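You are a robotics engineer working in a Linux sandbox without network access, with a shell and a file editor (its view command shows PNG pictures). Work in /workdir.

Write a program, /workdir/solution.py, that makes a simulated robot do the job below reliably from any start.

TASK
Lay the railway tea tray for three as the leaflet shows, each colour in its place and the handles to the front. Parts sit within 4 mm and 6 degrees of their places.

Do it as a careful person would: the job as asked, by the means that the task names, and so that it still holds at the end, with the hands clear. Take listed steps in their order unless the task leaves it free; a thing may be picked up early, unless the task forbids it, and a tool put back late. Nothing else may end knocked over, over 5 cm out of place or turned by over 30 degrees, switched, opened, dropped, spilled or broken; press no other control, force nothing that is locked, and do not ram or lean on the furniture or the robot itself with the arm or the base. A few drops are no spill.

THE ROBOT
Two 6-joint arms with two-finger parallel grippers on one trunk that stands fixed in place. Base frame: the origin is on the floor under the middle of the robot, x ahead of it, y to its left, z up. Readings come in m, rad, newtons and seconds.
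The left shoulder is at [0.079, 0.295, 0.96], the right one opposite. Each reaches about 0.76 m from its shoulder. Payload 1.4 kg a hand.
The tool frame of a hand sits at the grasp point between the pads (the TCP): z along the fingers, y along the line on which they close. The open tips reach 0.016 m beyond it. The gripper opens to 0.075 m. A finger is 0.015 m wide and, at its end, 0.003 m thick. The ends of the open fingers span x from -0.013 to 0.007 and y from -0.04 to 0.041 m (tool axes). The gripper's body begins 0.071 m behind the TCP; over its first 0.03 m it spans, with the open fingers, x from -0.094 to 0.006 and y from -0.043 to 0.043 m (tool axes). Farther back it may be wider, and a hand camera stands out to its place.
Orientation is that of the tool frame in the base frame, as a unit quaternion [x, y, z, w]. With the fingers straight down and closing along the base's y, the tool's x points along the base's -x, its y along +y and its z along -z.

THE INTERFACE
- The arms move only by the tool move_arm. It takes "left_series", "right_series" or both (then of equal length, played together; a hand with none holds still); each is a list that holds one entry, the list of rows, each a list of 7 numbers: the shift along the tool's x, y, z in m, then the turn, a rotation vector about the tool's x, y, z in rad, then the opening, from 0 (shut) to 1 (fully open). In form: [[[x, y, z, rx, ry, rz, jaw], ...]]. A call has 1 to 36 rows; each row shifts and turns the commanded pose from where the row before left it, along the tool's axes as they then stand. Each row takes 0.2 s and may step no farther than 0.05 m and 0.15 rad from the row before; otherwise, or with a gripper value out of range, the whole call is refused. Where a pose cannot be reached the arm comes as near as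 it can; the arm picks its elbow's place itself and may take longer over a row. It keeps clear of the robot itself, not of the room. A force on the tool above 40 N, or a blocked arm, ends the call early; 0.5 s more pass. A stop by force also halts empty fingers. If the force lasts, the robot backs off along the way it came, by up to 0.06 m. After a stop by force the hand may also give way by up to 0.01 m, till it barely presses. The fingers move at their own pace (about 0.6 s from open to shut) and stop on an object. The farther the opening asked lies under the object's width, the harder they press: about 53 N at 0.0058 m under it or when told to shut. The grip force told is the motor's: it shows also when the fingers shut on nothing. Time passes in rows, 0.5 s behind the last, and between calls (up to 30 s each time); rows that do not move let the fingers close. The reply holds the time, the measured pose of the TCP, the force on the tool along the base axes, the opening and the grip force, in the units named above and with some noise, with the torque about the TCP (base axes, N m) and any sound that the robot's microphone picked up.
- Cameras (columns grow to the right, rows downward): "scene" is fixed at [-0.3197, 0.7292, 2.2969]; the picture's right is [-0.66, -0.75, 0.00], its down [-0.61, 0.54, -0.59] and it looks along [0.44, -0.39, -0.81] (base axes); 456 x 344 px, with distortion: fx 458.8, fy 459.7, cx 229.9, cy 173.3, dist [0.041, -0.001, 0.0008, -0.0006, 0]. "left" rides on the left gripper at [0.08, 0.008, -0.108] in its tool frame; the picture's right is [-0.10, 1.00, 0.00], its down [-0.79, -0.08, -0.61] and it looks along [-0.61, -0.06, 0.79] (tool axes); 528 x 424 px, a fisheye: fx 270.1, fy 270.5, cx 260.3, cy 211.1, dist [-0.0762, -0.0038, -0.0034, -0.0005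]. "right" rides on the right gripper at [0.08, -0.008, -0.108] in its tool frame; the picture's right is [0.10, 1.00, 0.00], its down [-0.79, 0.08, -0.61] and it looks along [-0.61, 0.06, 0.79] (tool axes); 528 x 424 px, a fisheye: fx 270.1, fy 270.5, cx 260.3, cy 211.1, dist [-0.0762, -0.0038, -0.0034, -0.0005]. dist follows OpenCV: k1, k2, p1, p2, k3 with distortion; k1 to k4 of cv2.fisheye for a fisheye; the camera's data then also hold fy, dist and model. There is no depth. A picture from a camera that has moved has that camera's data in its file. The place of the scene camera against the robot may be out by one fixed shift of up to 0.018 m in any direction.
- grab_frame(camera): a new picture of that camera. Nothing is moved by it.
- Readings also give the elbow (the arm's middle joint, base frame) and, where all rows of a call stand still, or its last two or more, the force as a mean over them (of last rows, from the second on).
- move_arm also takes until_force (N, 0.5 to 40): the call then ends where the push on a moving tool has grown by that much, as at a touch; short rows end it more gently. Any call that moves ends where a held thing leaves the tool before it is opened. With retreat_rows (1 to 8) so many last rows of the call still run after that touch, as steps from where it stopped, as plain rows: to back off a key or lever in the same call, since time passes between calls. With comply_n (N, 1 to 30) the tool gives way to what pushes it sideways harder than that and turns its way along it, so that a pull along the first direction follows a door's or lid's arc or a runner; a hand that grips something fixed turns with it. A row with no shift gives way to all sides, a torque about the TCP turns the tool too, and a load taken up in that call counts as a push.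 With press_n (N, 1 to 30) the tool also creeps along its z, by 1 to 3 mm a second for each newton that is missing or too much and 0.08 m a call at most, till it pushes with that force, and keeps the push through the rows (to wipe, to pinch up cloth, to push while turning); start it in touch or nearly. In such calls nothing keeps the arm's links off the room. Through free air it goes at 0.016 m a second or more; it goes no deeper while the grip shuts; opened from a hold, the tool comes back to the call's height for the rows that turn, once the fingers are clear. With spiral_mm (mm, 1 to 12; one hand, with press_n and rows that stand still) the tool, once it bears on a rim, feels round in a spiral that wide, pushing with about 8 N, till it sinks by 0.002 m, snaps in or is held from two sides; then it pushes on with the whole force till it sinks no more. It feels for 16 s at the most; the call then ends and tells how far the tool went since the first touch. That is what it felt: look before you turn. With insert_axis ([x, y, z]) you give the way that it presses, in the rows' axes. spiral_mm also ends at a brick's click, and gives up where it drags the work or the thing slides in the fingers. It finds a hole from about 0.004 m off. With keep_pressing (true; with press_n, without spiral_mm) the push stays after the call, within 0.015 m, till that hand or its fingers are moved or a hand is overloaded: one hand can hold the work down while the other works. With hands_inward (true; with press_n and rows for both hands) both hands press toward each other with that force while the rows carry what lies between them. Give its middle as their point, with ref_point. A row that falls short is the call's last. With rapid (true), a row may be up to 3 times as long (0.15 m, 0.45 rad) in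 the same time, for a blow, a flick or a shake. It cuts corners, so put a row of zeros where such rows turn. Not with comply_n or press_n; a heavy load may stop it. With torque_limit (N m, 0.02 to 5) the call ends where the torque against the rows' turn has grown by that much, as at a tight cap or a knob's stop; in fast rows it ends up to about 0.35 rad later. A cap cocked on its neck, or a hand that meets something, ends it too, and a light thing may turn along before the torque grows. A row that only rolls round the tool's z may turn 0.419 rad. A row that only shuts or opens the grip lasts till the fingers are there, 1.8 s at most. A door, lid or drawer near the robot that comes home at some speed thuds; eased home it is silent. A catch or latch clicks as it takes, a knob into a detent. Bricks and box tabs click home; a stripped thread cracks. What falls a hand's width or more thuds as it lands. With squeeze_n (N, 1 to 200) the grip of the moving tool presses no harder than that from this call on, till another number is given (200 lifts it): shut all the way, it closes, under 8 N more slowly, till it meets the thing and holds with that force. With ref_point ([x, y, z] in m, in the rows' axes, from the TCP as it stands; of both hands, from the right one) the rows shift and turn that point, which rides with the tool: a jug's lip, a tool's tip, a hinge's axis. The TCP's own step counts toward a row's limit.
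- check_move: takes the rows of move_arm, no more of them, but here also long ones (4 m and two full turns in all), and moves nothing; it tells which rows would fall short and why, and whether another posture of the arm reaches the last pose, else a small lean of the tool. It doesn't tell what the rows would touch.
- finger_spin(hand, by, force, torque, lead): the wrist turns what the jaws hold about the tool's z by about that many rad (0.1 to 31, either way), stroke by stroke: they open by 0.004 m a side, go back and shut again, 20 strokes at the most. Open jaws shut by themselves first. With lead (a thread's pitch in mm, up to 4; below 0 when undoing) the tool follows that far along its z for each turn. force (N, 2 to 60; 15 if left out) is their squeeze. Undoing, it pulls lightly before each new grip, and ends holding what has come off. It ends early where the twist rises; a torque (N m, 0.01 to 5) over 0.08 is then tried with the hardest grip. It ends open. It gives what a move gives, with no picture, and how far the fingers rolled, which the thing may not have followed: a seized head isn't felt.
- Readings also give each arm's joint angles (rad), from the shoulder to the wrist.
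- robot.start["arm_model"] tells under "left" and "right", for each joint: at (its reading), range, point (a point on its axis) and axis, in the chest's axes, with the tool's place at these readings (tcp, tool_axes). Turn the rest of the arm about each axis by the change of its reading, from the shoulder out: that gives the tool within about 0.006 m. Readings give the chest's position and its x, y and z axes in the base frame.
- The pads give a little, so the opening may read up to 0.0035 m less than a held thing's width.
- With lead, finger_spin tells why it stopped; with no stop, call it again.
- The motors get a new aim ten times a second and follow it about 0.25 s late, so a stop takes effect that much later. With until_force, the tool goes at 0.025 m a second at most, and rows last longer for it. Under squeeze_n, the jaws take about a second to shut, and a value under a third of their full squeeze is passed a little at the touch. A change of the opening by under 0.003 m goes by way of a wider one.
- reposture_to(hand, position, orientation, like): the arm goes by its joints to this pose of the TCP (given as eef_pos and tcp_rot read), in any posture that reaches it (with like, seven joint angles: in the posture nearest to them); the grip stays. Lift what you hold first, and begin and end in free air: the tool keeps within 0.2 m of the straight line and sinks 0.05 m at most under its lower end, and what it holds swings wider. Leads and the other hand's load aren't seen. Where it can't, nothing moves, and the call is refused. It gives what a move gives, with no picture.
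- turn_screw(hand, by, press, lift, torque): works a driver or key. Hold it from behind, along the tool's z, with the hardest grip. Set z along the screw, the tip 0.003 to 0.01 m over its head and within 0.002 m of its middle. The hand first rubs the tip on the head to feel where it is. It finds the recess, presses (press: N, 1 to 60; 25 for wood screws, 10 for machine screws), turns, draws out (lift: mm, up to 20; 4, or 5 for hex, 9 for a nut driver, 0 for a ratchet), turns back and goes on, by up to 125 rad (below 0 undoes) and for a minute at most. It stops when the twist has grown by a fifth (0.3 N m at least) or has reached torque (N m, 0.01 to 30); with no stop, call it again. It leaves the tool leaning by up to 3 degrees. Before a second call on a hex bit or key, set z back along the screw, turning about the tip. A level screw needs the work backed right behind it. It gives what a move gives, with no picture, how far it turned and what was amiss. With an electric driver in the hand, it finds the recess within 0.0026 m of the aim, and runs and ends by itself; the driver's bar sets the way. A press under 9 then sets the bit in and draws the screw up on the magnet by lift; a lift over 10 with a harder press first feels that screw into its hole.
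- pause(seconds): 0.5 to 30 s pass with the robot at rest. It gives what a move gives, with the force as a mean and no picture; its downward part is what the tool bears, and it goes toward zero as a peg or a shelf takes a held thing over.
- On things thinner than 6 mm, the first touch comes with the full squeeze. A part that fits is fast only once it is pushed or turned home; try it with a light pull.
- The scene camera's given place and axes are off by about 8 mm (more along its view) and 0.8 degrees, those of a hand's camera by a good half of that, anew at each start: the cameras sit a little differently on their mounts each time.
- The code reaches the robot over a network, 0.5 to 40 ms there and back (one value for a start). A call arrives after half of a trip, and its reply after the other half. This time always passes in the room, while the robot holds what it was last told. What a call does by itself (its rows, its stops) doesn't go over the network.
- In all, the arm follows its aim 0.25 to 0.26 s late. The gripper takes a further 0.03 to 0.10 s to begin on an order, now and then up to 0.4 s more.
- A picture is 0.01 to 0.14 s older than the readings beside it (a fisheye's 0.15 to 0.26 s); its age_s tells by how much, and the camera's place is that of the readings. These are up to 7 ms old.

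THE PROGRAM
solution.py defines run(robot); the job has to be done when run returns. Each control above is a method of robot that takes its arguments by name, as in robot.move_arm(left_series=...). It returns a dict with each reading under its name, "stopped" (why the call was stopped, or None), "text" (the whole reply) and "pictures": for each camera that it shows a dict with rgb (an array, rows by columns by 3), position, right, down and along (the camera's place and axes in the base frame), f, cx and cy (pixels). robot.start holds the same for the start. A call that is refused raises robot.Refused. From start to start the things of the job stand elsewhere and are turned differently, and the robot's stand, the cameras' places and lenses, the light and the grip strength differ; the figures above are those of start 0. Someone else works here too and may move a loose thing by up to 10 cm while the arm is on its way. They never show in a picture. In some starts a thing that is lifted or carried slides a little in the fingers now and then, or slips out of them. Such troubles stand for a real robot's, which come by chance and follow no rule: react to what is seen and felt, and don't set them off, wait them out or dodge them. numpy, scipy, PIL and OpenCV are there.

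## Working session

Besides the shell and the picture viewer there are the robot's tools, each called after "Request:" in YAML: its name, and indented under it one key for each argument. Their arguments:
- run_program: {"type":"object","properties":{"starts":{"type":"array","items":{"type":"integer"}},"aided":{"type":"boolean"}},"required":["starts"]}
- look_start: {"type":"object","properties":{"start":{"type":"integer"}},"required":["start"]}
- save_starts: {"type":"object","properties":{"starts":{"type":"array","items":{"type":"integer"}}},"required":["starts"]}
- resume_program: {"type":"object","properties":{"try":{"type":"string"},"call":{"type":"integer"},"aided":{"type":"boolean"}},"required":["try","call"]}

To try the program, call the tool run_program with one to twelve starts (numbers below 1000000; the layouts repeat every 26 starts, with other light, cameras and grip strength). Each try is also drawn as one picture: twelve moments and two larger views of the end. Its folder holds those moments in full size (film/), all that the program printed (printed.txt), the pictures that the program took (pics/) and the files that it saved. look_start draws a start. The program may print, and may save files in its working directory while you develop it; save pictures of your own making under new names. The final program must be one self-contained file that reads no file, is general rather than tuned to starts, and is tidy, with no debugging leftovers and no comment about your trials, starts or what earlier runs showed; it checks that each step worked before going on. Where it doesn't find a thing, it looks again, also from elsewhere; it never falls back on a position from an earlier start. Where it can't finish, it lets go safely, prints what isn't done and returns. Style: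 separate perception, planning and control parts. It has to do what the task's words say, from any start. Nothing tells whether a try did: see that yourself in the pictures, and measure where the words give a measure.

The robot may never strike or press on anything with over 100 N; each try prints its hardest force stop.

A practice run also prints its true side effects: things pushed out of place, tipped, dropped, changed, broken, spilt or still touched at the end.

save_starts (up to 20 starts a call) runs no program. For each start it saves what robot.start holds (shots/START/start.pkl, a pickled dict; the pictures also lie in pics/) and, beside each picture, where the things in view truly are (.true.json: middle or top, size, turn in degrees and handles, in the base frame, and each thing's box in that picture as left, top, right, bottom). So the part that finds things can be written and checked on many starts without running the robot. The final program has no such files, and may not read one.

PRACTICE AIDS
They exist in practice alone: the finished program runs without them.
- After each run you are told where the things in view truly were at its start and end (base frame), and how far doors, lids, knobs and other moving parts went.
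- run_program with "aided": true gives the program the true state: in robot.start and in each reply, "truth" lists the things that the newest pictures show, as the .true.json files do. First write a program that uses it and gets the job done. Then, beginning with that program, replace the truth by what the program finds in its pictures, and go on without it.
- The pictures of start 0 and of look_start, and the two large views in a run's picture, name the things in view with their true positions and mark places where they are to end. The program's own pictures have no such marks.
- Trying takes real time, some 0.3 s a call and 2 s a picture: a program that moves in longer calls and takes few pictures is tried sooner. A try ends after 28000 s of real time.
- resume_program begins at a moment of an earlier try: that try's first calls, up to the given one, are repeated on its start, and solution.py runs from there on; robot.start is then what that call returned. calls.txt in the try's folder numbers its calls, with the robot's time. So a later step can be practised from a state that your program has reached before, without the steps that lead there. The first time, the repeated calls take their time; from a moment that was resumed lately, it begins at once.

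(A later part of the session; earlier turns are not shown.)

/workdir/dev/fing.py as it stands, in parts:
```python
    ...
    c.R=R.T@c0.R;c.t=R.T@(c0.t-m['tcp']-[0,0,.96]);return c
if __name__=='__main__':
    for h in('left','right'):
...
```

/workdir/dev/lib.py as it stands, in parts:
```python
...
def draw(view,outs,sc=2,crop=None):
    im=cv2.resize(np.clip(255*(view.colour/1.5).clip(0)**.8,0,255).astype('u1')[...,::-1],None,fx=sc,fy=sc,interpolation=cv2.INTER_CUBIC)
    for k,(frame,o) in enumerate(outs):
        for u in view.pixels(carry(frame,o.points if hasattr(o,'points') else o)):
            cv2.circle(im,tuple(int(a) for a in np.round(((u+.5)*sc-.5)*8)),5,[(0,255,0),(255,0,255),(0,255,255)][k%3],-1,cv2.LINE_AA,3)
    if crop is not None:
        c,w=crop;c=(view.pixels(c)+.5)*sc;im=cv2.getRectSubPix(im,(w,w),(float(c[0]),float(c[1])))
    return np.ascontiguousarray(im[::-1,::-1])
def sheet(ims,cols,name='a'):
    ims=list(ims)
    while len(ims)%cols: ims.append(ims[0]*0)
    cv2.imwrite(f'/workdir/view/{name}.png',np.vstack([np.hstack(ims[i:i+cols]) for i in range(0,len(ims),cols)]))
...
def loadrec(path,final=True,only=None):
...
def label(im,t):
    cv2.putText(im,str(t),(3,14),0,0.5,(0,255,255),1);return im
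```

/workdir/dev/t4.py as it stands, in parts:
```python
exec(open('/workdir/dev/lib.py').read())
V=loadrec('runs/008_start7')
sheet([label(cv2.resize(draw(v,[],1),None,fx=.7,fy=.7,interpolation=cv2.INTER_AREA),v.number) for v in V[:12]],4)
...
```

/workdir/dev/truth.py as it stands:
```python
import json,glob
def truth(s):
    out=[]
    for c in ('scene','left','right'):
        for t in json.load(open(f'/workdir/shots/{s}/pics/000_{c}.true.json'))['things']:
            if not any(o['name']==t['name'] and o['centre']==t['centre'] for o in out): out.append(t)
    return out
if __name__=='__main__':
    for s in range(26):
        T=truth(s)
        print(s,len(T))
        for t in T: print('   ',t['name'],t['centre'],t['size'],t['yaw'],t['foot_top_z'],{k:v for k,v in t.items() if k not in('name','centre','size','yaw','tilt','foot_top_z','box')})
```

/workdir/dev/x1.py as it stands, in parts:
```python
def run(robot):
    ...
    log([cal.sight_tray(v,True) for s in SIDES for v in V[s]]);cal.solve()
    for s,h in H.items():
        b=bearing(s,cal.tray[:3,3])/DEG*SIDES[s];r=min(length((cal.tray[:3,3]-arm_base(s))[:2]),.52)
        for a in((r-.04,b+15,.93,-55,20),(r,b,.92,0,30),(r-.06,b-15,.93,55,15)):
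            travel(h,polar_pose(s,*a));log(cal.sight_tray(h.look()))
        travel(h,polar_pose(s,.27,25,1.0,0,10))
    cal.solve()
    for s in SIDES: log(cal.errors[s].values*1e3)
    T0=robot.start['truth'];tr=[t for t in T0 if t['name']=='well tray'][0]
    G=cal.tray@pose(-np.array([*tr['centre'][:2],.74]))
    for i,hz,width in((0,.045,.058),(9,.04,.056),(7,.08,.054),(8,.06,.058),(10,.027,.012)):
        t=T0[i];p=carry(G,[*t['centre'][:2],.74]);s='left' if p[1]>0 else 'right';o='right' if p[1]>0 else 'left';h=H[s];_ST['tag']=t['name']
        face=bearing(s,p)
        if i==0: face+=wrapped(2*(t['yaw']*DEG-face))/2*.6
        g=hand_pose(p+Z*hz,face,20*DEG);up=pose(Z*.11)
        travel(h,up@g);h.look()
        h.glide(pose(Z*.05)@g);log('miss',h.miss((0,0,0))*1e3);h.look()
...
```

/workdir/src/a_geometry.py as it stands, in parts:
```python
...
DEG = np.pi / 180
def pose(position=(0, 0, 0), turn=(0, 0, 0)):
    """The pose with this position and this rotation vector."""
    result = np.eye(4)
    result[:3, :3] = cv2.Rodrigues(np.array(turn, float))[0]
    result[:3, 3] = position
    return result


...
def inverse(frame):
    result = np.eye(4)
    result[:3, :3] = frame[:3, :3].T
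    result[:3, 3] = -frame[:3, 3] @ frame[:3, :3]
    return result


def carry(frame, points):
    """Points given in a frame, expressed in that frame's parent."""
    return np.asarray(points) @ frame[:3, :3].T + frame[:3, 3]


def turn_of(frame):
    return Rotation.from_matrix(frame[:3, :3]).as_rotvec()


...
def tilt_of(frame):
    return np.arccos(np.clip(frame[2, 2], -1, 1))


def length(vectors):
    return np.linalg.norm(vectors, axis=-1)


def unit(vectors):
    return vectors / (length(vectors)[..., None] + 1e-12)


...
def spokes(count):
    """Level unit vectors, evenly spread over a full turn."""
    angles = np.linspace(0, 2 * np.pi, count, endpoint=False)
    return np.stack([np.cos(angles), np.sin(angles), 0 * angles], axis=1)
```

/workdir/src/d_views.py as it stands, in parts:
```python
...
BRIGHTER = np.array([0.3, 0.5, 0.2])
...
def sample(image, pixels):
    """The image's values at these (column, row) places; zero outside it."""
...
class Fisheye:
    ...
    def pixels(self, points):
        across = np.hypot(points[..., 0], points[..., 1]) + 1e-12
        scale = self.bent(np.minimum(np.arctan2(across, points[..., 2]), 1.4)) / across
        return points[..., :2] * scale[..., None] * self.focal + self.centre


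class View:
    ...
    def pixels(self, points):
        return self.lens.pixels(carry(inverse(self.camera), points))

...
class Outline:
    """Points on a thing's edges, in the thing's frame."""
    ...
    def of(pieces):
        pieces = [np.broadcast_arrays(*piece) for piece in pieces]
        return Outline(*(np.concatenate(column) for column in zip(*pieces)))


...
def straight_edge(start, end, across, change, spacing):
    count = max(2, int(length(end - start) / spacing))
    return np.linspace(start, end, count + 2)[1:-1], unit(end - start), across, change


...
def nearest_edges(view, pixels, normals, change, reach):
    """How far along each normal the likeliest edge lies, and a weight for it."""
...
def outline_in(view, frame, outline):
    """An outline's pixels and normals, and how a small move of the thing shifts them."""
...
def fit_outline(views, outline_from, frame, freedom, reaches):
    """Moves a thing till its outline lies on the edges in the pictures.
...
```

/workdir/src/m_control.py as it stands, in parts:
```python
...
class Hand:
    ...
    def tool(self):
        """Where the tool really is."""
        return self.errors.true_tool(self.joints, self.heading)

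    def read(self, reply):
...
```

View /workdir/view/a.png

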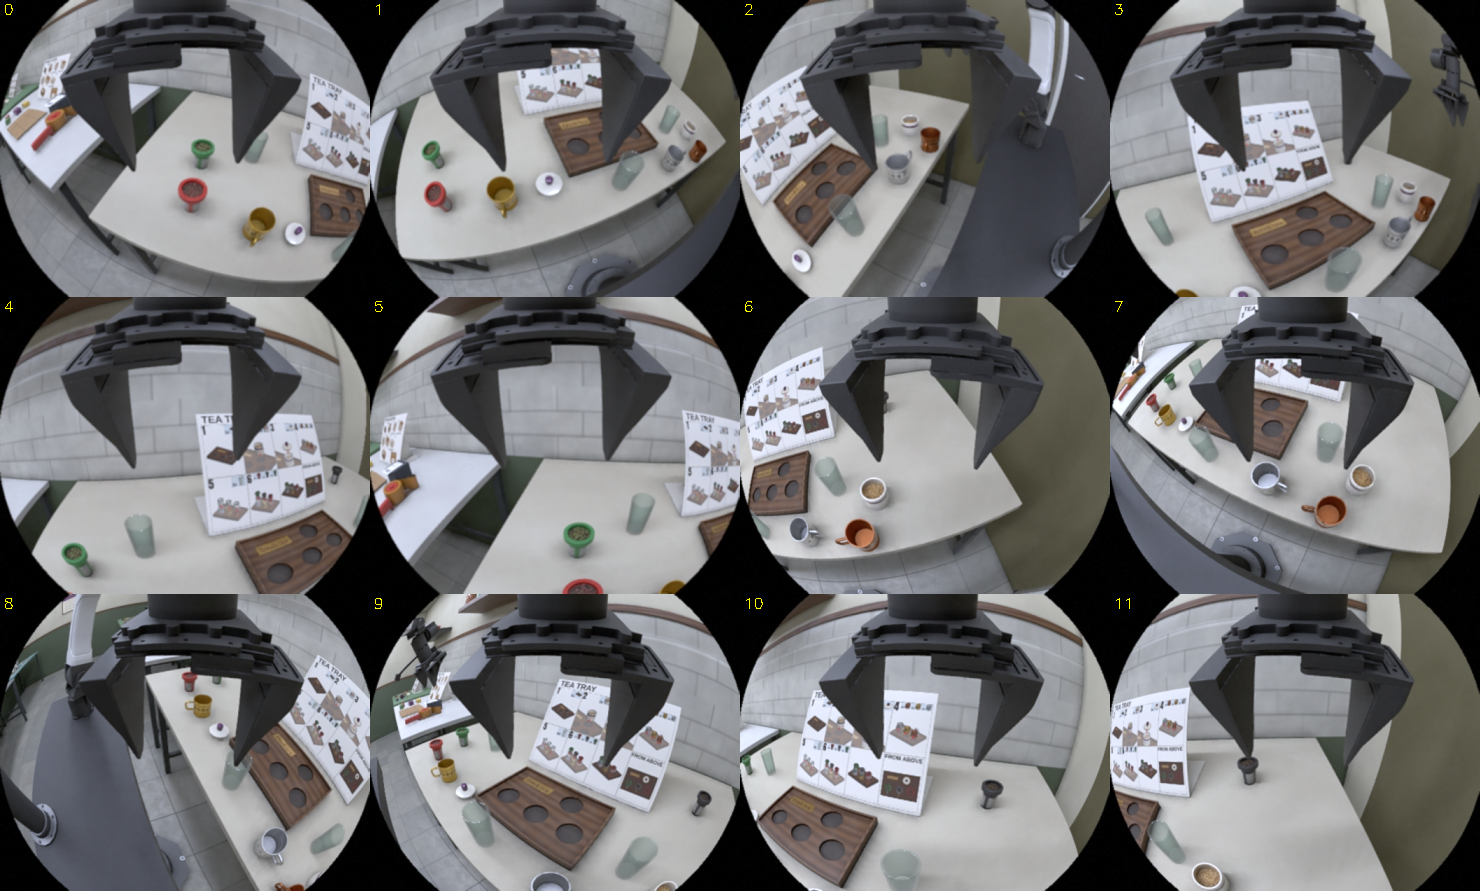

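View /workdir/view/b.png

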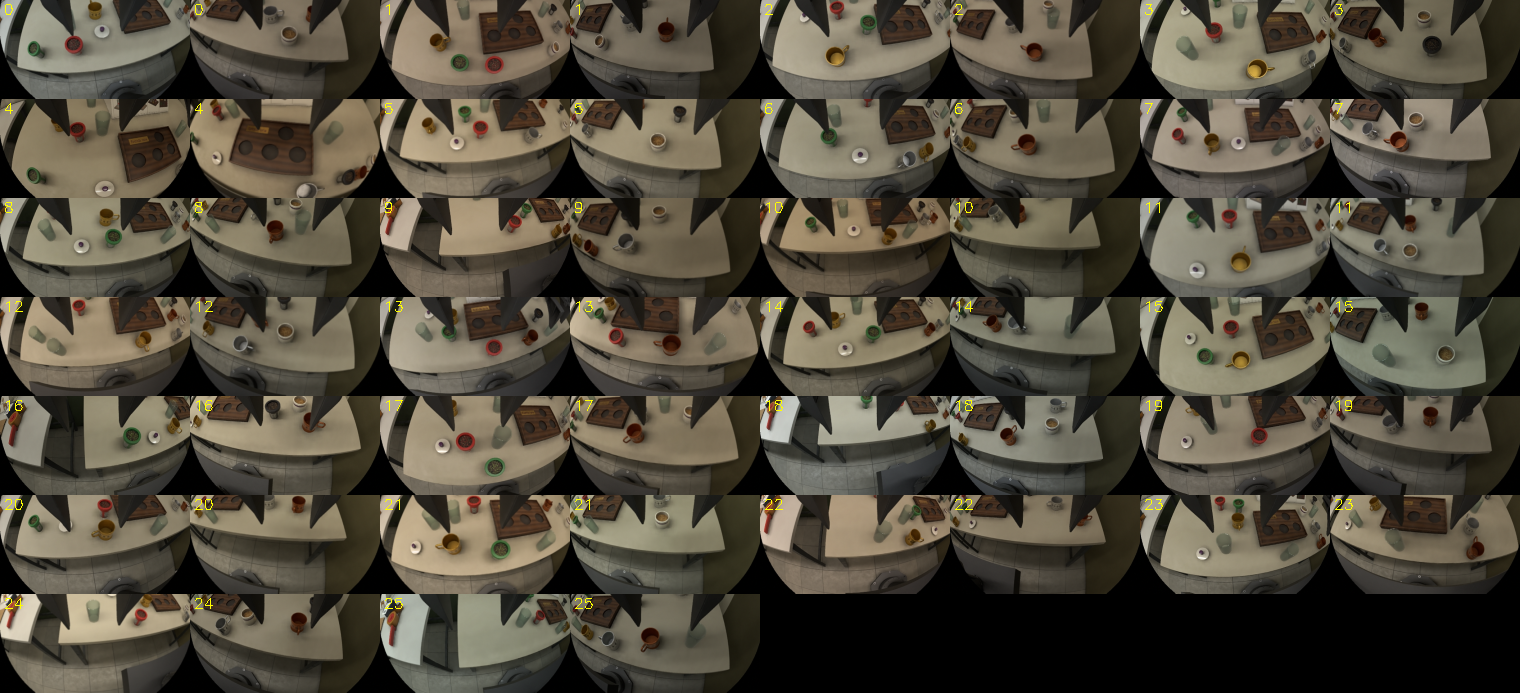

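```bash
cd /workdir && cat > dev/prof.py <<'EOF'
exec(open('/workdir/dev/lib.py').read())
V=loadrec('runs/008_start7')
T0=pickle.load(open('runs/008_start7/rec.pkl','rb'))
allt=[]
for v in V[:19]:
    for t in v.truth:
        if not any(o['name']==t['name'] and length(np.subtract(o['centre'],t['centre']))<.01 for o in allt): allt.append(t)
tr=[t for t in allt if t['name']=='well tray'][0]
G=V[-1].tray@pose(-np.array([*tr['centre'][:2],.74]))
def tframe(t):
    f=G@pose([*t['centre'][:2],.74],Z*(t['yaw']-90)*DEG)
    return f@pose(-X*.0145) if 'holder' in t['name'] else f
def unwrap(v,f,ang,sc=5,h=100):
    e=carry(inverse(f),v.eye);a=np.arctan2(e[1],e[0])+ang
    r,z=np.meshgrid(np.arange(-35,35,1/sc),np.arange(h,-8,-1/sc))
    P=np.dstack([r*np.cos(a),r*np.sin(a),z])/1000
    im=np.clip(255*(sample(v.colour,v.pixels(carry(f,P)))/1.4).clip(0)**.7,0,255).astype('u1')[...,::-1].copy()
    for rr in range(-30,31,10):
        for zz in range(0,h,10): cv2.circle(im,(int((rr+35)*sc),int((h-zz)*sc)),1,(0,255,255),-1)
    return im
if __name__=='__main__':
    f=tframe([t for t in allt if 'silver' in t['name']][0])
    ims=[draw(V[k],[],3.2,(c,500)) for k,c in((19,f[:3,3]+Z*.03-Y*.01),(20,f[:3,3]+Z*.03-Y*.013))]
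    c=V[23].tool[:3,3]-Z*.015
    ims+=[draw(V[k],[],4,(c-.015*X,500)) for k in(26,)]
    f=tframe([t for t in allt if 'copper' in t['name']][0])
    ims+=[draw(V[k],[],4,(f[:3,3]+Z*.03+Y*.01,500)) for k in(7,18,20)]
    sheet(ims,3)
EOF
python dev/prof.py
```

```text
(no output)
```

View /workdir/view/a.png

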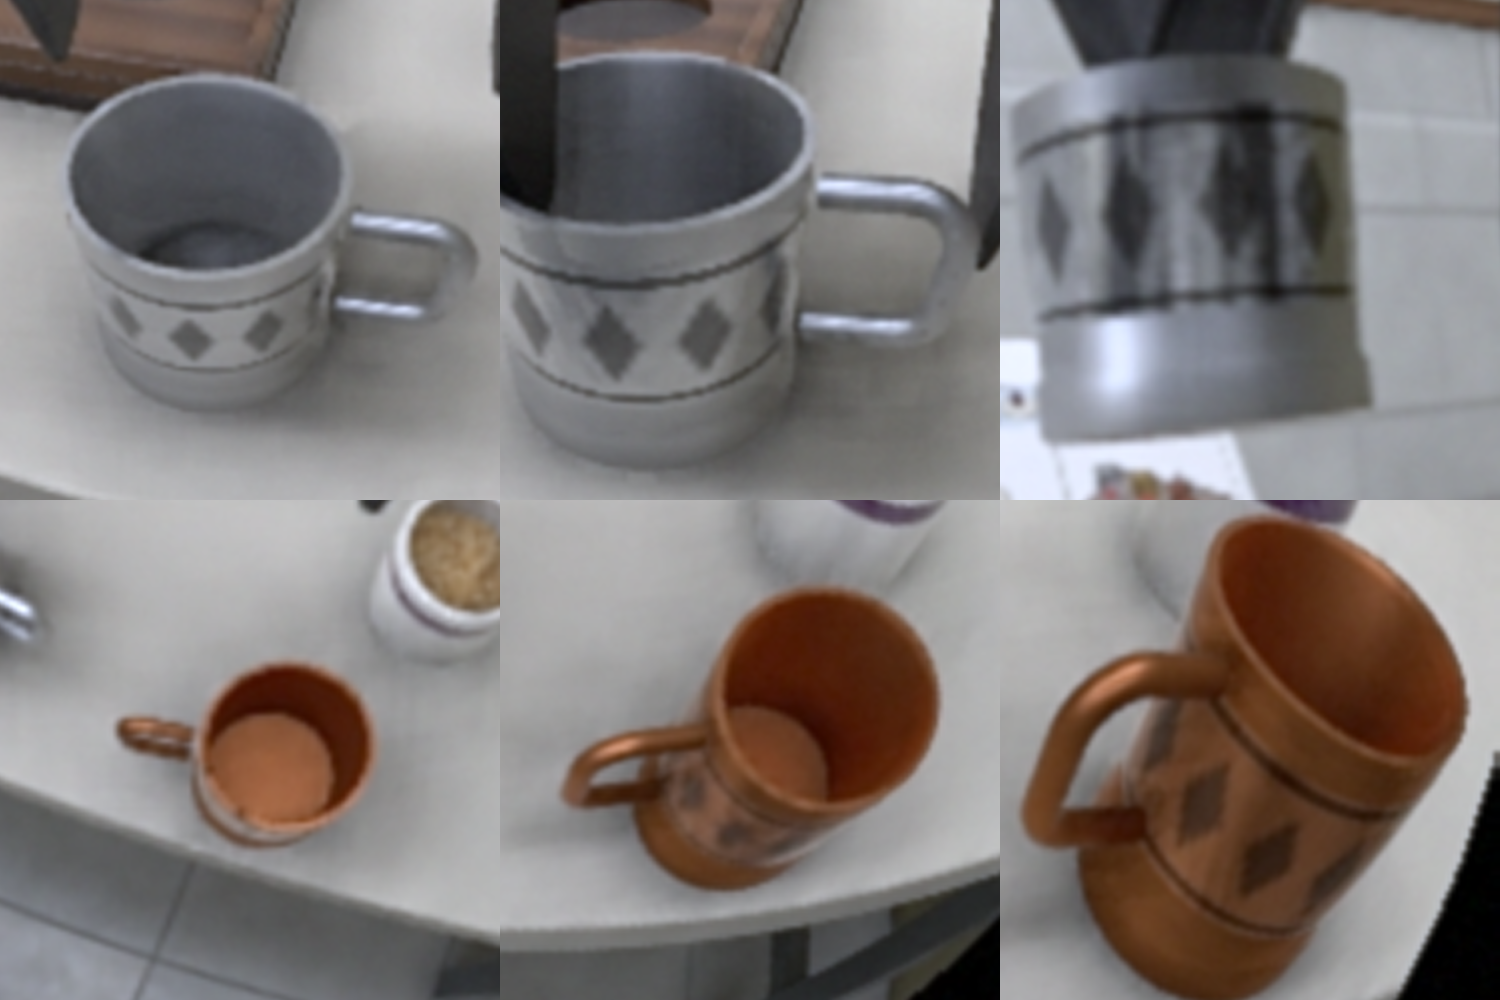

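```bash
cd /workdir && cat > dev/prof2.py <<'EOF'
exec(open('/workdir/dev/prof.py').read().split("if __name__")[0])
from scipy.optimize import least_squares
ANY=np.zeros(3);GREENER=np.array([-1.,1,0])
# name: profile, rings (r,z,across(out,up),change)
M={
'holder':dict(prof=[(28,0),(28,8),(26.3,14),(28.6,56)],rings=[(28,0,(1,0),ANY),(28.6,56,(1,0),ANY),(26.6,56,(1,0),BRIGHTER),(28.2,47.6,(0,1),BRIGHTER),(28.2,46.4,(0,-1),BRIGHTER),(26.8,20.6,(0,1),BRIGHTER),(26.8,19.4,(0,-1),BRIGHTER)],handle=[(30,49),(47,49),(55,42),(55,26),(48,19),(29,19)]),
'pot':dict(prof=[(28,0),(28,52)],rings=[(28,0,(1,0),ANY),(28,52,(1,0),ANY),(24.5,52,(1,0),BRIGHTER),(28,44,(0,1),BRIGHTER),(28,36,(0,-1),BRIGHTER)]),
'glass':dict(prof=[(23,0),(28,92)],rings=[(23,0,(-1,0),GREENER),(28,92,(-1,0),GREENER),(25.5,92,(1,0),GREENER)]),
'infuser':dict(prof=[(18,0),(22,57),(29,57),(29,67)],rings=[(18,0,(1,0),ANY),(29,57,(1,0),ANY),(29,67,(1,0),ANY),(21.5,67,(1,0),ANY),(21,44,(0,1),ANY),(18.5,7,(0,1),ANY)]),
'lid':dict(prof=[(23,0),(23,7),(29.5,7),(29.5,10),(8.5,15),(8.5,30),(6,33)],rings=[(29.5,7,(1,0),ANY),(29.5,10,(1,0),ANY),(8.5,15,(1,0),BRIGHTER),(7.5,32,(1,0),ANY)]),
}
def hidden(prof,eye,P):
    R=P[:,None]+unit(eye-P)[:,None]*np.geomspace(.002,.1,24)[:,None]
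    return (length(R[...,:2])<np.interp(R[...,2],prof[:,1],prof[:,0],left=0,right=0)-.0002).any(1)
def outl(m,eye):
    prof=np.array(m['prof'],float)/1e3;out=spokes(48);pcs=[]
    for k,(r,z,(a,b),ch) in enumerate(m['rings']):
        P=(out*r+Z*z)/1e3;pcs.append((P,np.cross(Z,out),a*out+b*Z,ch,np.c_[[k]*48,[0]*48,[0]*48]))
    d=length(eye[:2]);a0=np.arctan2(eye[1],eye[0])
    for k,((r0,z0),(r1,z1)) in enumerate(zip(prof,prof[1:])):
        if z1-z0<.005: continue
        c=(r0+(r1-r0)/(z1-z0)*(eye[2]-z0))/d
        if abs(c)>.9: continue
        for sg in(1,-1):
            a=a0+sg*np.arccos(c);o=np.array([np.cos(a),np.sin(a),0]);e=straight_edge(o*r0+Z*z0,o*r1+Z*z1,-o,GREENER if m is M['glass'] else ANY,.003)
            pcs.append((*e,np.c_[[100+k]*len(e[0]),(e[0][:,2]-z0)/(z1-z0),0*e[0][:,2]]))
    h=np.array(m.get('handle',[]),float)/1e3
    for k,(a,b) in enumerate(zip(h,h[1:])):
        a,b=np.array([a[0],0,a[1]]),np.array([b[0],0,b[1]]);n=unit(np.cross(b-a,eye-a))
        for sg in(1,-1):
            e=straight_edge(a+sg*n*.0029,b+sg*n*.0029,sg*n,ANY,.002);pcs.append((*e,np.c_[[200+k]*len(e[0]),np.linspace(0,1,len(e[0])+2)[1:-1],[sg]*len(e[0])]))
    cols=[np.concatenate(c) for c in zip(*[np.broadcast_arrays(*p) for p in pcs])];ok=~hidden(prof,eye,cols[0])
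    o=Outline(*[c[ok] for c in cols[:4]]);o.id=cols[4][ok];return o
def run(name,items,show=True):
    m=M[name];of=lambda v,f:outl(m,carry(inverse(f),v.eye));ims=[];rows=[]
    for nm,ids,near in items:
        t=min([t for t in allt if t['name']==nm or (name=='holder' or name=='infuser') and nm in t['name']],key=lambda t:length(np.subtract(t['centre'],V[near].tool[:3,3])));f=tframe(t)
        fr=np.diag([.003,.003,1e-5,1e-5,1e-5,.1 if name=='holder' else 1e-6])
        F=fit_outline([V[i] for i in ids],of,f,fr,(6,4,3,2,2));print(nm,'vs truth',carry(inverse(f),F.frame[:3,3])*1e3,turn_of(inverse(f)@F.frame)/DEG,round(F.share,2))
        for i in ids:
            v=V[i];ray=unit(carry(inverse(F.frame),v.eye)-Z*.03);fr=np.zeros((6,3));fr[:3]=(np.eye(3)-np.outer(ray,ray))*.0005
            g=fit_outline([v],of,F.frame,fr,(3,2)).frame;o=of(v,g)
            px,n,sl=outline_in(v,g,o);gap,w=nearest_edges(v,px,n,o.change,3);ok=(w>0)&(sample(v.clear,px)>.99)
            rad=unit(o.points*[1,1,0]);rows.append(np.c_[o.id,(sl[:,:3]*rad).sum(1),sl[:,2],gap,w,length(sl[:,:3])][ok])
            d=length(v.eye-g[:3,3]-Z*.04)
            if d<.23: ims.append(label(draw(v,[(g,o)],d*15.5,(g[:3,3]+Z*m['prof'][-1][1]/1700,400)),i))
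    R=np.concatenate(rows)
    for k in np.unique(R[:,0]).astype(int):
        r=R[R[:,0]==k];s=r[:,1]
        if k<100: A=r[:,3:5];base=m['rings'][k][:2]
        elif k<200: A=np.c_[r[:,3]*(1-s),r[:,3]*s];base=(m['prof'][k-100][0],m['prof'][k-99][0])
        else: A=np.c_[r[:,3]*(1-s),r[:,4]*(1-s),r[:,3]*s,r[:,4]*s,r[:,7]];base=(*m['handle'][k-200],*m['handle'][k-199],2.9)
        x=least_squares(lambda x:np.r_[(A@x/1e3-r[:,5])*np.sqrt(r[:,6]),x*.25],np.zeros(A.shape[1]),loss='cauchy',f_scale=.3)
        print('  ',k,len(r),base,'->',np.add(base,x.x),'med res %.2f w %.2f'%(np.median(np.abs(A@x.x/1e3-r[:,5])),r[:,6].mean()))
    return ims
if __name__=='__main__':
    ims=run('holder',[('silver',[7,8,2,3,18,19,20],20),('copper',[6,7,18,19,20],20),('brass',[0,1],1)])[:4]
    ims+=run('pot',[('sugar pot',[6,7,18,19,20,29,30,31],31)])[-2:]+run('glass',[('tea glass',[6,7,9,21,22,29,30,40,41,42],42)])[-2:]
    ims+=run('infuser',[('red',[0,1,51,52,53],53),('green',[0,1,4,5,51],51)])[:2]+run('lid',[('sugar pot lid',[0,1,2,62,63,64],64)])[-2:]
    sheet(ims,4)
EOF
python dev/prof2.py
```

```text
silver vs truth [ 1.14 -0.96 -0.  ] [0.   0.   1.99] 0.56
copper vs truth [ 0.3 -0.3 -0. ] [-0.    0.   -1.98] 0.53
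brass vs truth [-0.18 -0.65  0.  ] [ 0.   -0.   -1.14] 0.61
   0 317 (28, 0) -> [27.67 -0.15] med res 0.36 w 0.61
   1 647 (28.6, 56) -> [27.92 54.96] med res 0.54 w 0.75
   2 621 (26.6, 56) -> [27.11 55.38] med res 0.37 w 0.73
   3 211 (28.2, 47.6) -> [27.55 47.11] med res 0.57 w 0.57
   4 237 (28.2, 46.4) -> [28.86 46.36] med res 1.30 w 0.54
   5 260 (26.8, 20.6) -> [27.17 19.64] med res 0.77 w 0.47
   6 224 (26.8, 19.4) -> [24.39 15.23] med res 1.33 w 0.48
   100 55 (28, 28) -> [27.44 27.91] med res 0.62 w 0.53
   101 8 (28, 26.3) -> [26.34 26.97] med res 0.30 w 0.68
   102 377 (26.3, 28.6) -> [25.83 28.76] med res 0.61 w 0.68
   200 211 (30, 49, 47, 49, 2.9) -> [21.2  48.55 39.22 49.25  3.14] med res 0.38 w 0.70
   201 127 (47, 49, 55, 42, 2.9) -> [47.2  49.4  54.87 41.97  2.85] med res 0.57 w 0.66
   202 189 (55, 42, 55, 26, 2.9) -> [53.59 42.   53.88 26.    2.94] med res 0.65 w 0.60
   203 89 (55, 26, 48, 19, 2.9) -> [51.43 26.33 47.29 19.73  3.06] med res 0.84 w 0.52
   204 210 (48, 19, 29, 19, 2.9) -> [47.4  21.06 29.92 19.6   2.71] med res 0.56 w 0.65
sugar pot vs truth [ 0.69  0.58 -0.  ] [0. 0. 0.] 0.6
   0 167 (28, 0) -> [27.02 -0.19] med res 0.50 w 0.48
   1 379 (28, 52) -> [27.75 51.44] med res 0.42 w 0.71
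   2 383 (24.5, 52) -> [24.24 51.46] med res 0.16 w 0.82
   3 177 (28, 44) -> [27.52 43.6 ] med res 0.18 w 0.75
   4 166 (28, 36) -> [27.7  36.04] med res 0.16 w 0.73
   100 268 (28, 28) -> [27.49 27.46] med res 0.48 w 0.59
tea glass vs truth [-0.18 -1.66 -0.  ] [ 0. -0.  0.] 0.27
   0 101 (23, 0) -> [20.23 -1.17] med res 0.77 w 0.18
   1 286 (28, 92) -> [27.8  91.05] med res 0.53 w 0.24
   2 50 (25.5, 92) -> [24.73 91.18] med res 0.40 w 0.19
   100 479 (23, 28) -> [21.45 27.23] med res 0.72 w 0.20
red vs truth [ 1.51  2.12 -0.  ] [-0.  0. -0.] 0.66
green vs truth [ 0.36 -2.13 -0.  ] [0. 0. 0.] 0.7
   0 233 (18, 0) -> [18.02  2.32] med res 0.30 w 0.65
   1 231 (29, 57) -> [28.46 56.  ] med res 0.21 w 0.70
   2 472 (29, 67) -> [28.85 66.43] med res 0.18 w 0.75
   3 474 (21.5, 67) -> [21.5  67.21] med res 0.21 w 0.72
   4 146 (21, 44) -> [20.91 42.08] med res 0.26 w 0.64
   5 231 (18.5, 7) -> [18.07  2.45] med res 0.36 w 0.59
   100 242 (18, 22) -> [17.55 21.38] med res 0.62 w 0.56
   102 58 (29, 29) -> [28.49 28.73] med res 0.14 w 0.81
sugar pot lid vs truth [-0.36  1.17  0.  ] [ 0.  0. -0.] 0.76
   0 140 (29.5, 7) -> [29.27  8.27] med res 0.22 w 0.79
   1 281 (29.5, 10) -> [29.49  9.8 ] med res 0.21 w 0.73
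   2 159 (8.5, 15) -> [ 7.83 14.51] med res 0.14 w 0.78
   3 274 (7.5, 32) -> [ 7.39 29.95] med res 0.51 w 0.71
   104 60 (8.5, 8.5) -> [8.14 8.68] med res 0.16 w 0.78
```

View /workdir/view/a.png

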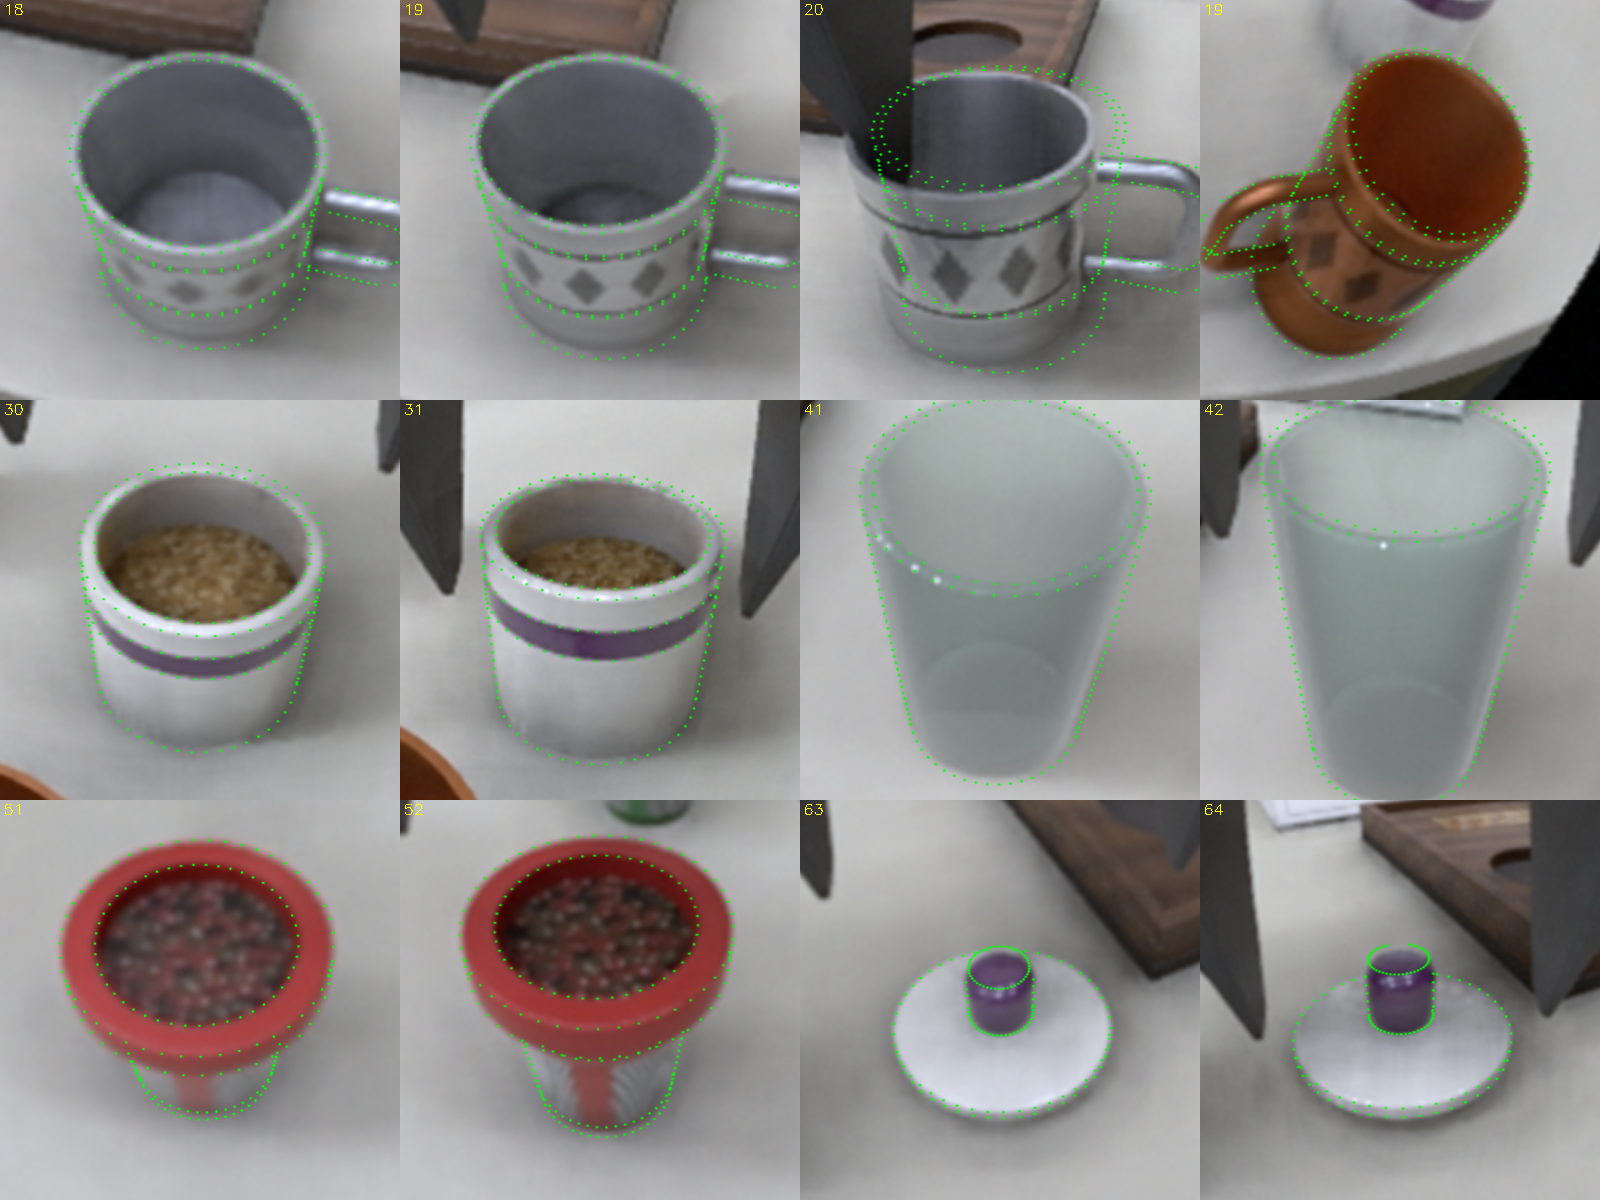

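```bash
cd /workdir && cat > dev/prof3.py <<'EOF'
exec(open('/workdir/dev/prof2.py').read().split("if __name__==")[0])
GREENER=ANY
M['glass']=dict(prof=[(22.5,0),(28,92)],rings=[(22.5,0,(-1,0),ANY),(28,92,(-1,0),ANY),(25.3,92,(1,0),ANY)])
M['holder']['prof']=[(27.7,0),(27.7,8),(26.,14),(28.6,56)]
ims=[]
for name,a,hz in(('holder',18,.045),('pot',29,.04),('glass',40,.08),('infuser',51,.06),('lid',62,.027)):
    m=M[name];of=lambda v,f:outl(m,carry(inverse(f),v.eye))
    t=V[a+3].tool;f=pose([*t[:2,3],.74])
    if name=='holder': f=pose([*(t[:3,3]+t[:3,1]*.027)[:2],.74],Z*-105*DEG)
    F=fit_outline([V[a+3]],of,f,np.diag([.004,.004,.001,.02,.02,.2]),(12,8,6,4,3,2,2))
    inh=inverse(t)@F.frame
    for k in(3,4,5,6,7,8):
        v=V[a+k];t=V[a+min(k,5)].tool
        F=fit_outline([v],of,t@inh,np.diag([.003,.003,.003,.03,.03,.1]),(8,6,4,3,2,2))
        print(name,k,'foot',(inverse(t)@F.frame)[:3,3]*1e3,'grip',carry(inverse(t)@F.frame,Z*hz)*1e3,'tilt %.1f'%(tilt_of(F.frame)/DEG),round(F.share,2))
        if k==5: inh=inverse(t)@F.frame
        if k in(6,8): ims.append(label(unwrap(v,F.frame,np.pi/2,4.5,100),v.number))
sheet(ims[::2]+ims[1::2],5)
EOF
python dev/prof3.py
```

```text
holder 3 foot [14.02 25.83 44.51] grip [-1.08 26.19  2.12] tilt 1.0 0.54
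holder 4 foot [13.43 27.68 46.51] grip [-2.09 27.47  4.27] tilt 0.5 0.64
holder 5 foot [13.7  26.72 45.71] grip [-1.63 26.94  3.4 ] tilt 0.2 0.65
holder 6 foot [14.17 24.53 44.66] grip [-1.31 24.85  2.4 ] tilt 0.5 0.58
holder 7 foot [13.21 23.31 46.51] grip [-3.06 24.84  4.58] tilt 2.3 0.57
holder 8 foot [14.29 25.79 44.89] grip [-0.89 25.63  2.53] tilt 0.3 0.57
pot 3 foot [15.72 -0.13 40.85] grip [ 1.7  -0.12  3.39] tilt 0.2 0.88
pot 4 foot [15.13  0.08 41.36] grip [ 1.32 -0.03  3.82] tilt 0.7 0.94
pot 5 foot [15.3  -0.   40.77] grip [ 1.58 -0.03  3.2 ] tilt 0.2 0.86
pot 6 foot [15.6  -0.27 39.94] grip [ 1.73 -0.76  2.43] tilt 0.5 0.77
pot 7 foot [16.58 -2.71 39.56] grip [ 2.57 -3.35  2.1 ] tilt 0.8 0.84
pot 8 foot [16.54 -0.63 38.83] grip [ 2.34 -0.73  1.44] tilt 0.6 0.74
glass 3 foot [30.17 -1.01 77.43] grip [1.6  0.37 2.72] tilt 1.1 0.67
glass 4 foot [29.9  -0.81 76.94] grip [ 3.51 -0.22  1.42] tilt 0.4 0.78
glass 5 foot [30.02 -0.92 76.4 ] grip [ 3.79 -0.26  0.83] tilt 0.5 0.84
glass 6 foot [30.53 -2.89 77.89] grip [ 2.66 -1.68  2.91] tilt 1.0 0.85
glass 7 foot [31.21 -2.9  79.67] grip [ 3.37 -1.55  4.68] tilt 1.0 0.82
glass 8 foot [30.82 -1.94 78.08] grip [ 3.74 -1.59  2.81] tilt 0.2 0.85
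infuser 3 foot [19.37  0.24 58.99] grip [-0.41 -0.05  2.35] tilt 1.0 0.69
infuser 4 foot [19.37  0.15 58.74] grip [-0.19  0.04  2.02] tilt 1.2 0.66
infuser 5 foot [21.02  0.2  57.09] grip [0.82 0.18 0.59] tilt 0.4 0.7
infuser 6 foot [20.28  0.47 61.99] grip [-0.32  1.16  5.64] tilt 0.5 0.71
infuser 7 foot [15.86 -3.61 57.4 ] grip [-5.36 -5.36  1.31] tilt 2.1 0.61
infuser 8 foot [20.42 -0.41 61.56] grip [-0.26  0.51  5.24] tilt 0.7 0.73
lid 3 foot [ 8.16  0.04 28.49] grip [-1.05  0.21  3.11] tilt 0.8 0.71
lid 4 foot [ 8.27 -0.08 28.34] grip [-0.93  0.13  2.96] tilt 0.5 0.79
lid 5 foot [ 8.33  0.11 28.3 ] grip [-0.74  0.35  2.87] tilt 0.4 0.66
lid 6 foot [ 7.06  1.08 28.68] grip [-2.29  0.25  3.37] tilt 2.0 0.45
lid 7 foot [ 8.06  0.3  32.59] grip [-0.99  0.91  7.16] tilt 1.2 0.65
lid 8 foot [ 7.26  0.23 29.38] grip [-1.36  0.85  3.8 ] tilt 1.5 0.42
```

View /workdir/view/a.png

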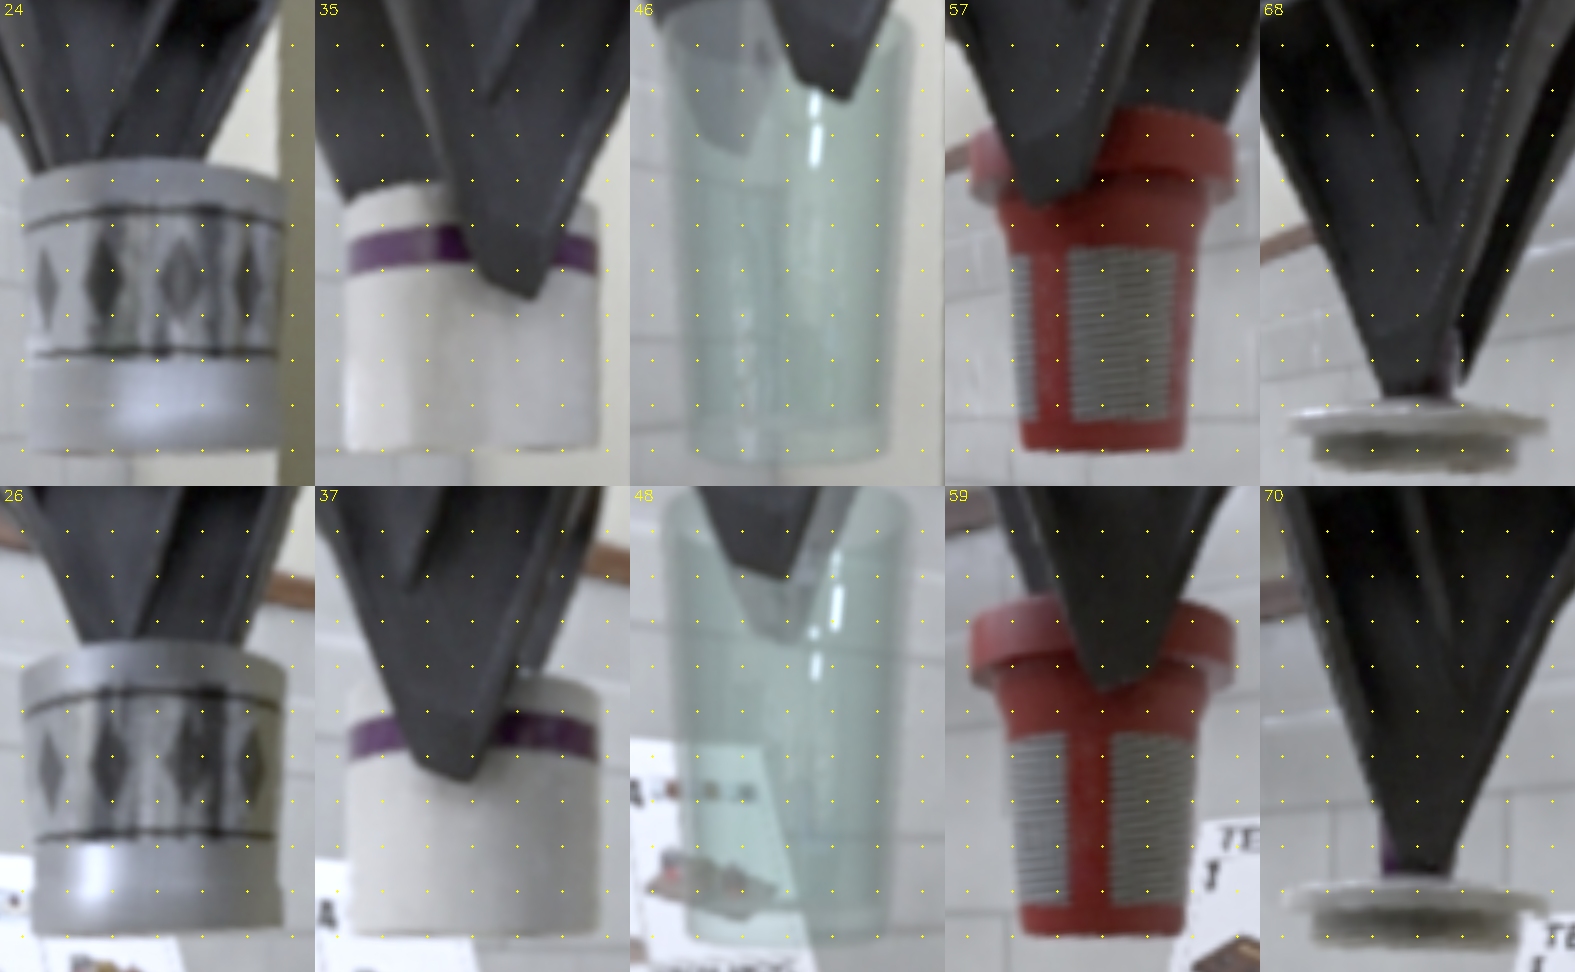

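```bash
cd /workdir
cat dev/t1.py | head -30; cat dev/leaf.py | head -20; python - <<'EOF'
import sys;sys.path.insert(0,'/workdir/dev')
from truth import truth
print([t for t in truth(7) if t['name'] in('leaflet','well tray')])
import pickle
c=pickle.load(open('/workdir/dev/cal005.pkl','rb'));print(type(c),c.keys(),[type(x) for x in c[1]])
EOF
cat > dev/t4.py <<'EOF'
exec(open('/workdir/dev/lib.py').read())
V=loadrec('runs/008_start7',only=range(12))
sheet([draw(V[k],[],2)[150:750,a:a+700] for k,a in((4,356),(10,50),(2,356),(8,0))],2)
EOF
python dev/t4.py
```

```text
exec(open('lib.py').read())
ims=[];keep={}
for s in(1,7,15):
    cal=Calibration();V=loadviews(f'../runs/005_start{s}',cal);t=time.time()
    for h in SIDES: print(cal.sight_fingers(V[h][:8]),cal.errors[h].values[:6]*1e3)
    cal.tray=search_tray([V['left'][1],V['right'][1]]);print(cal.tray[:3,3],yaw_of(cal.tray))
    fs=cal.finger_sightings;cal.finger_sightings={}
    print(sum(cal.sight_tray(v,True) for h in SIDES for v in V[h][1:]),time.time()-t);cal.solve();print(time.time()-t)
    print(cal.tray[:3,3]*1e3,yaw_of(cal.tray)/DEG)
    for h in SIDES:
        E=cal.errors[h];G=[inverse(cal.tray)@E.true_tool(q,hd)@E.mount@seen for sd,q,hd,seen,w in cal.tray_sightings if sd==h]
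        g=E.mount@fs[h][0]
        print(h,E.values*1e3,'\n   std',np.std([np.r_[g[:3,3],turn_of(g)] for g in G],0)*1e3,'finger gap',np.r_[g[:3,3],turn_of(g)]*1e3)
        v=V[h][2];v.place(E);im=draw(v,[(cal.tray,tray_outline(v,cal.tray)),(v.camera@fs[h][0],finger_outline(v,0))],1);im[v.clear[::-1,::-1]==0]//=2;ims.append(im)
    keep[s]=({h:cal.errors[h].values for h in SIDES},cal.tray)
pickle.dump(keep,open('cal005.pkl','wb'))
sheet(ims,3)
import pickle,cv2,numpy as np
ims=[]
for s in range(26):
    d=pickle.load(open(f'shots/{s}/start.pkl','rb'))
    p=d['pictures']['scene']
    import sys; sys.path.insert(0,'dev')
    from truth import truth
    T=[t for t in truth(s) if t['name']=='well tray']
    c=np.array(T[0]['centre']) if T else np.array([0.5,-0.08,0])
    u,v=np.meshgrid(np.linspace(0.3,-0.33,300),np.linspace(0.33,-0.03,170))
    P=np.stack([c[0]+0.16+v*0.45,c[1]+u,0.74+v*0.89],-1)-p['position']
    X=P@np.array([p['right'],p['down'],p['along']]).T
    x=X[...,:2]/X[...,2:]; r2=(x**2).sum(-1,keepdims=True); x=x*(1+p['dist'][0]*r2)
    im=cv2.remap(p['rgb'][:,:,::-1].copy(),(x[...,0]*p['f']+p['cx']).astype('f4'),(x[...,1]*p['fy']+p['cy']).astype('f4'),cv2.INTER_CUBIC)
    h=cv2.cvtColor(im,cv2.COLOR_BGR2HSV).astype(float); h[...,1]*=1.6; h[...,2]=255*(h[...,2]/h[...,2].max())**0.6
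    im=cv2.cvtColor(np.clip(h,0,255).astype('u1'),cv2.COLOR_HSV2BGR)
    cv2.putText(im,str(s),(5,20),0,0.7,(0,0,255),2); ims.append(im)
ims+=[ims[0]*0]*4
cv2.imwrite('view/a.png',np.vstack([np.hstack(ims[i:i+5]) for i in range(0,30,5)]))
[{'name': 'well tray', 'centre': [0.52, 0.0, 0.753], 'size': [0.29, 0.196, 0.026], 'yaw': -90.0, 'tilt': 0, 'foot_top_z': [0.74, 0.766], 'box': [161, 136, 245, 208]}]
<class 'dict'> dict_keys([1, 7, 15]) [<class 'dict'>, <class 'numpy.ndarray'>]
```

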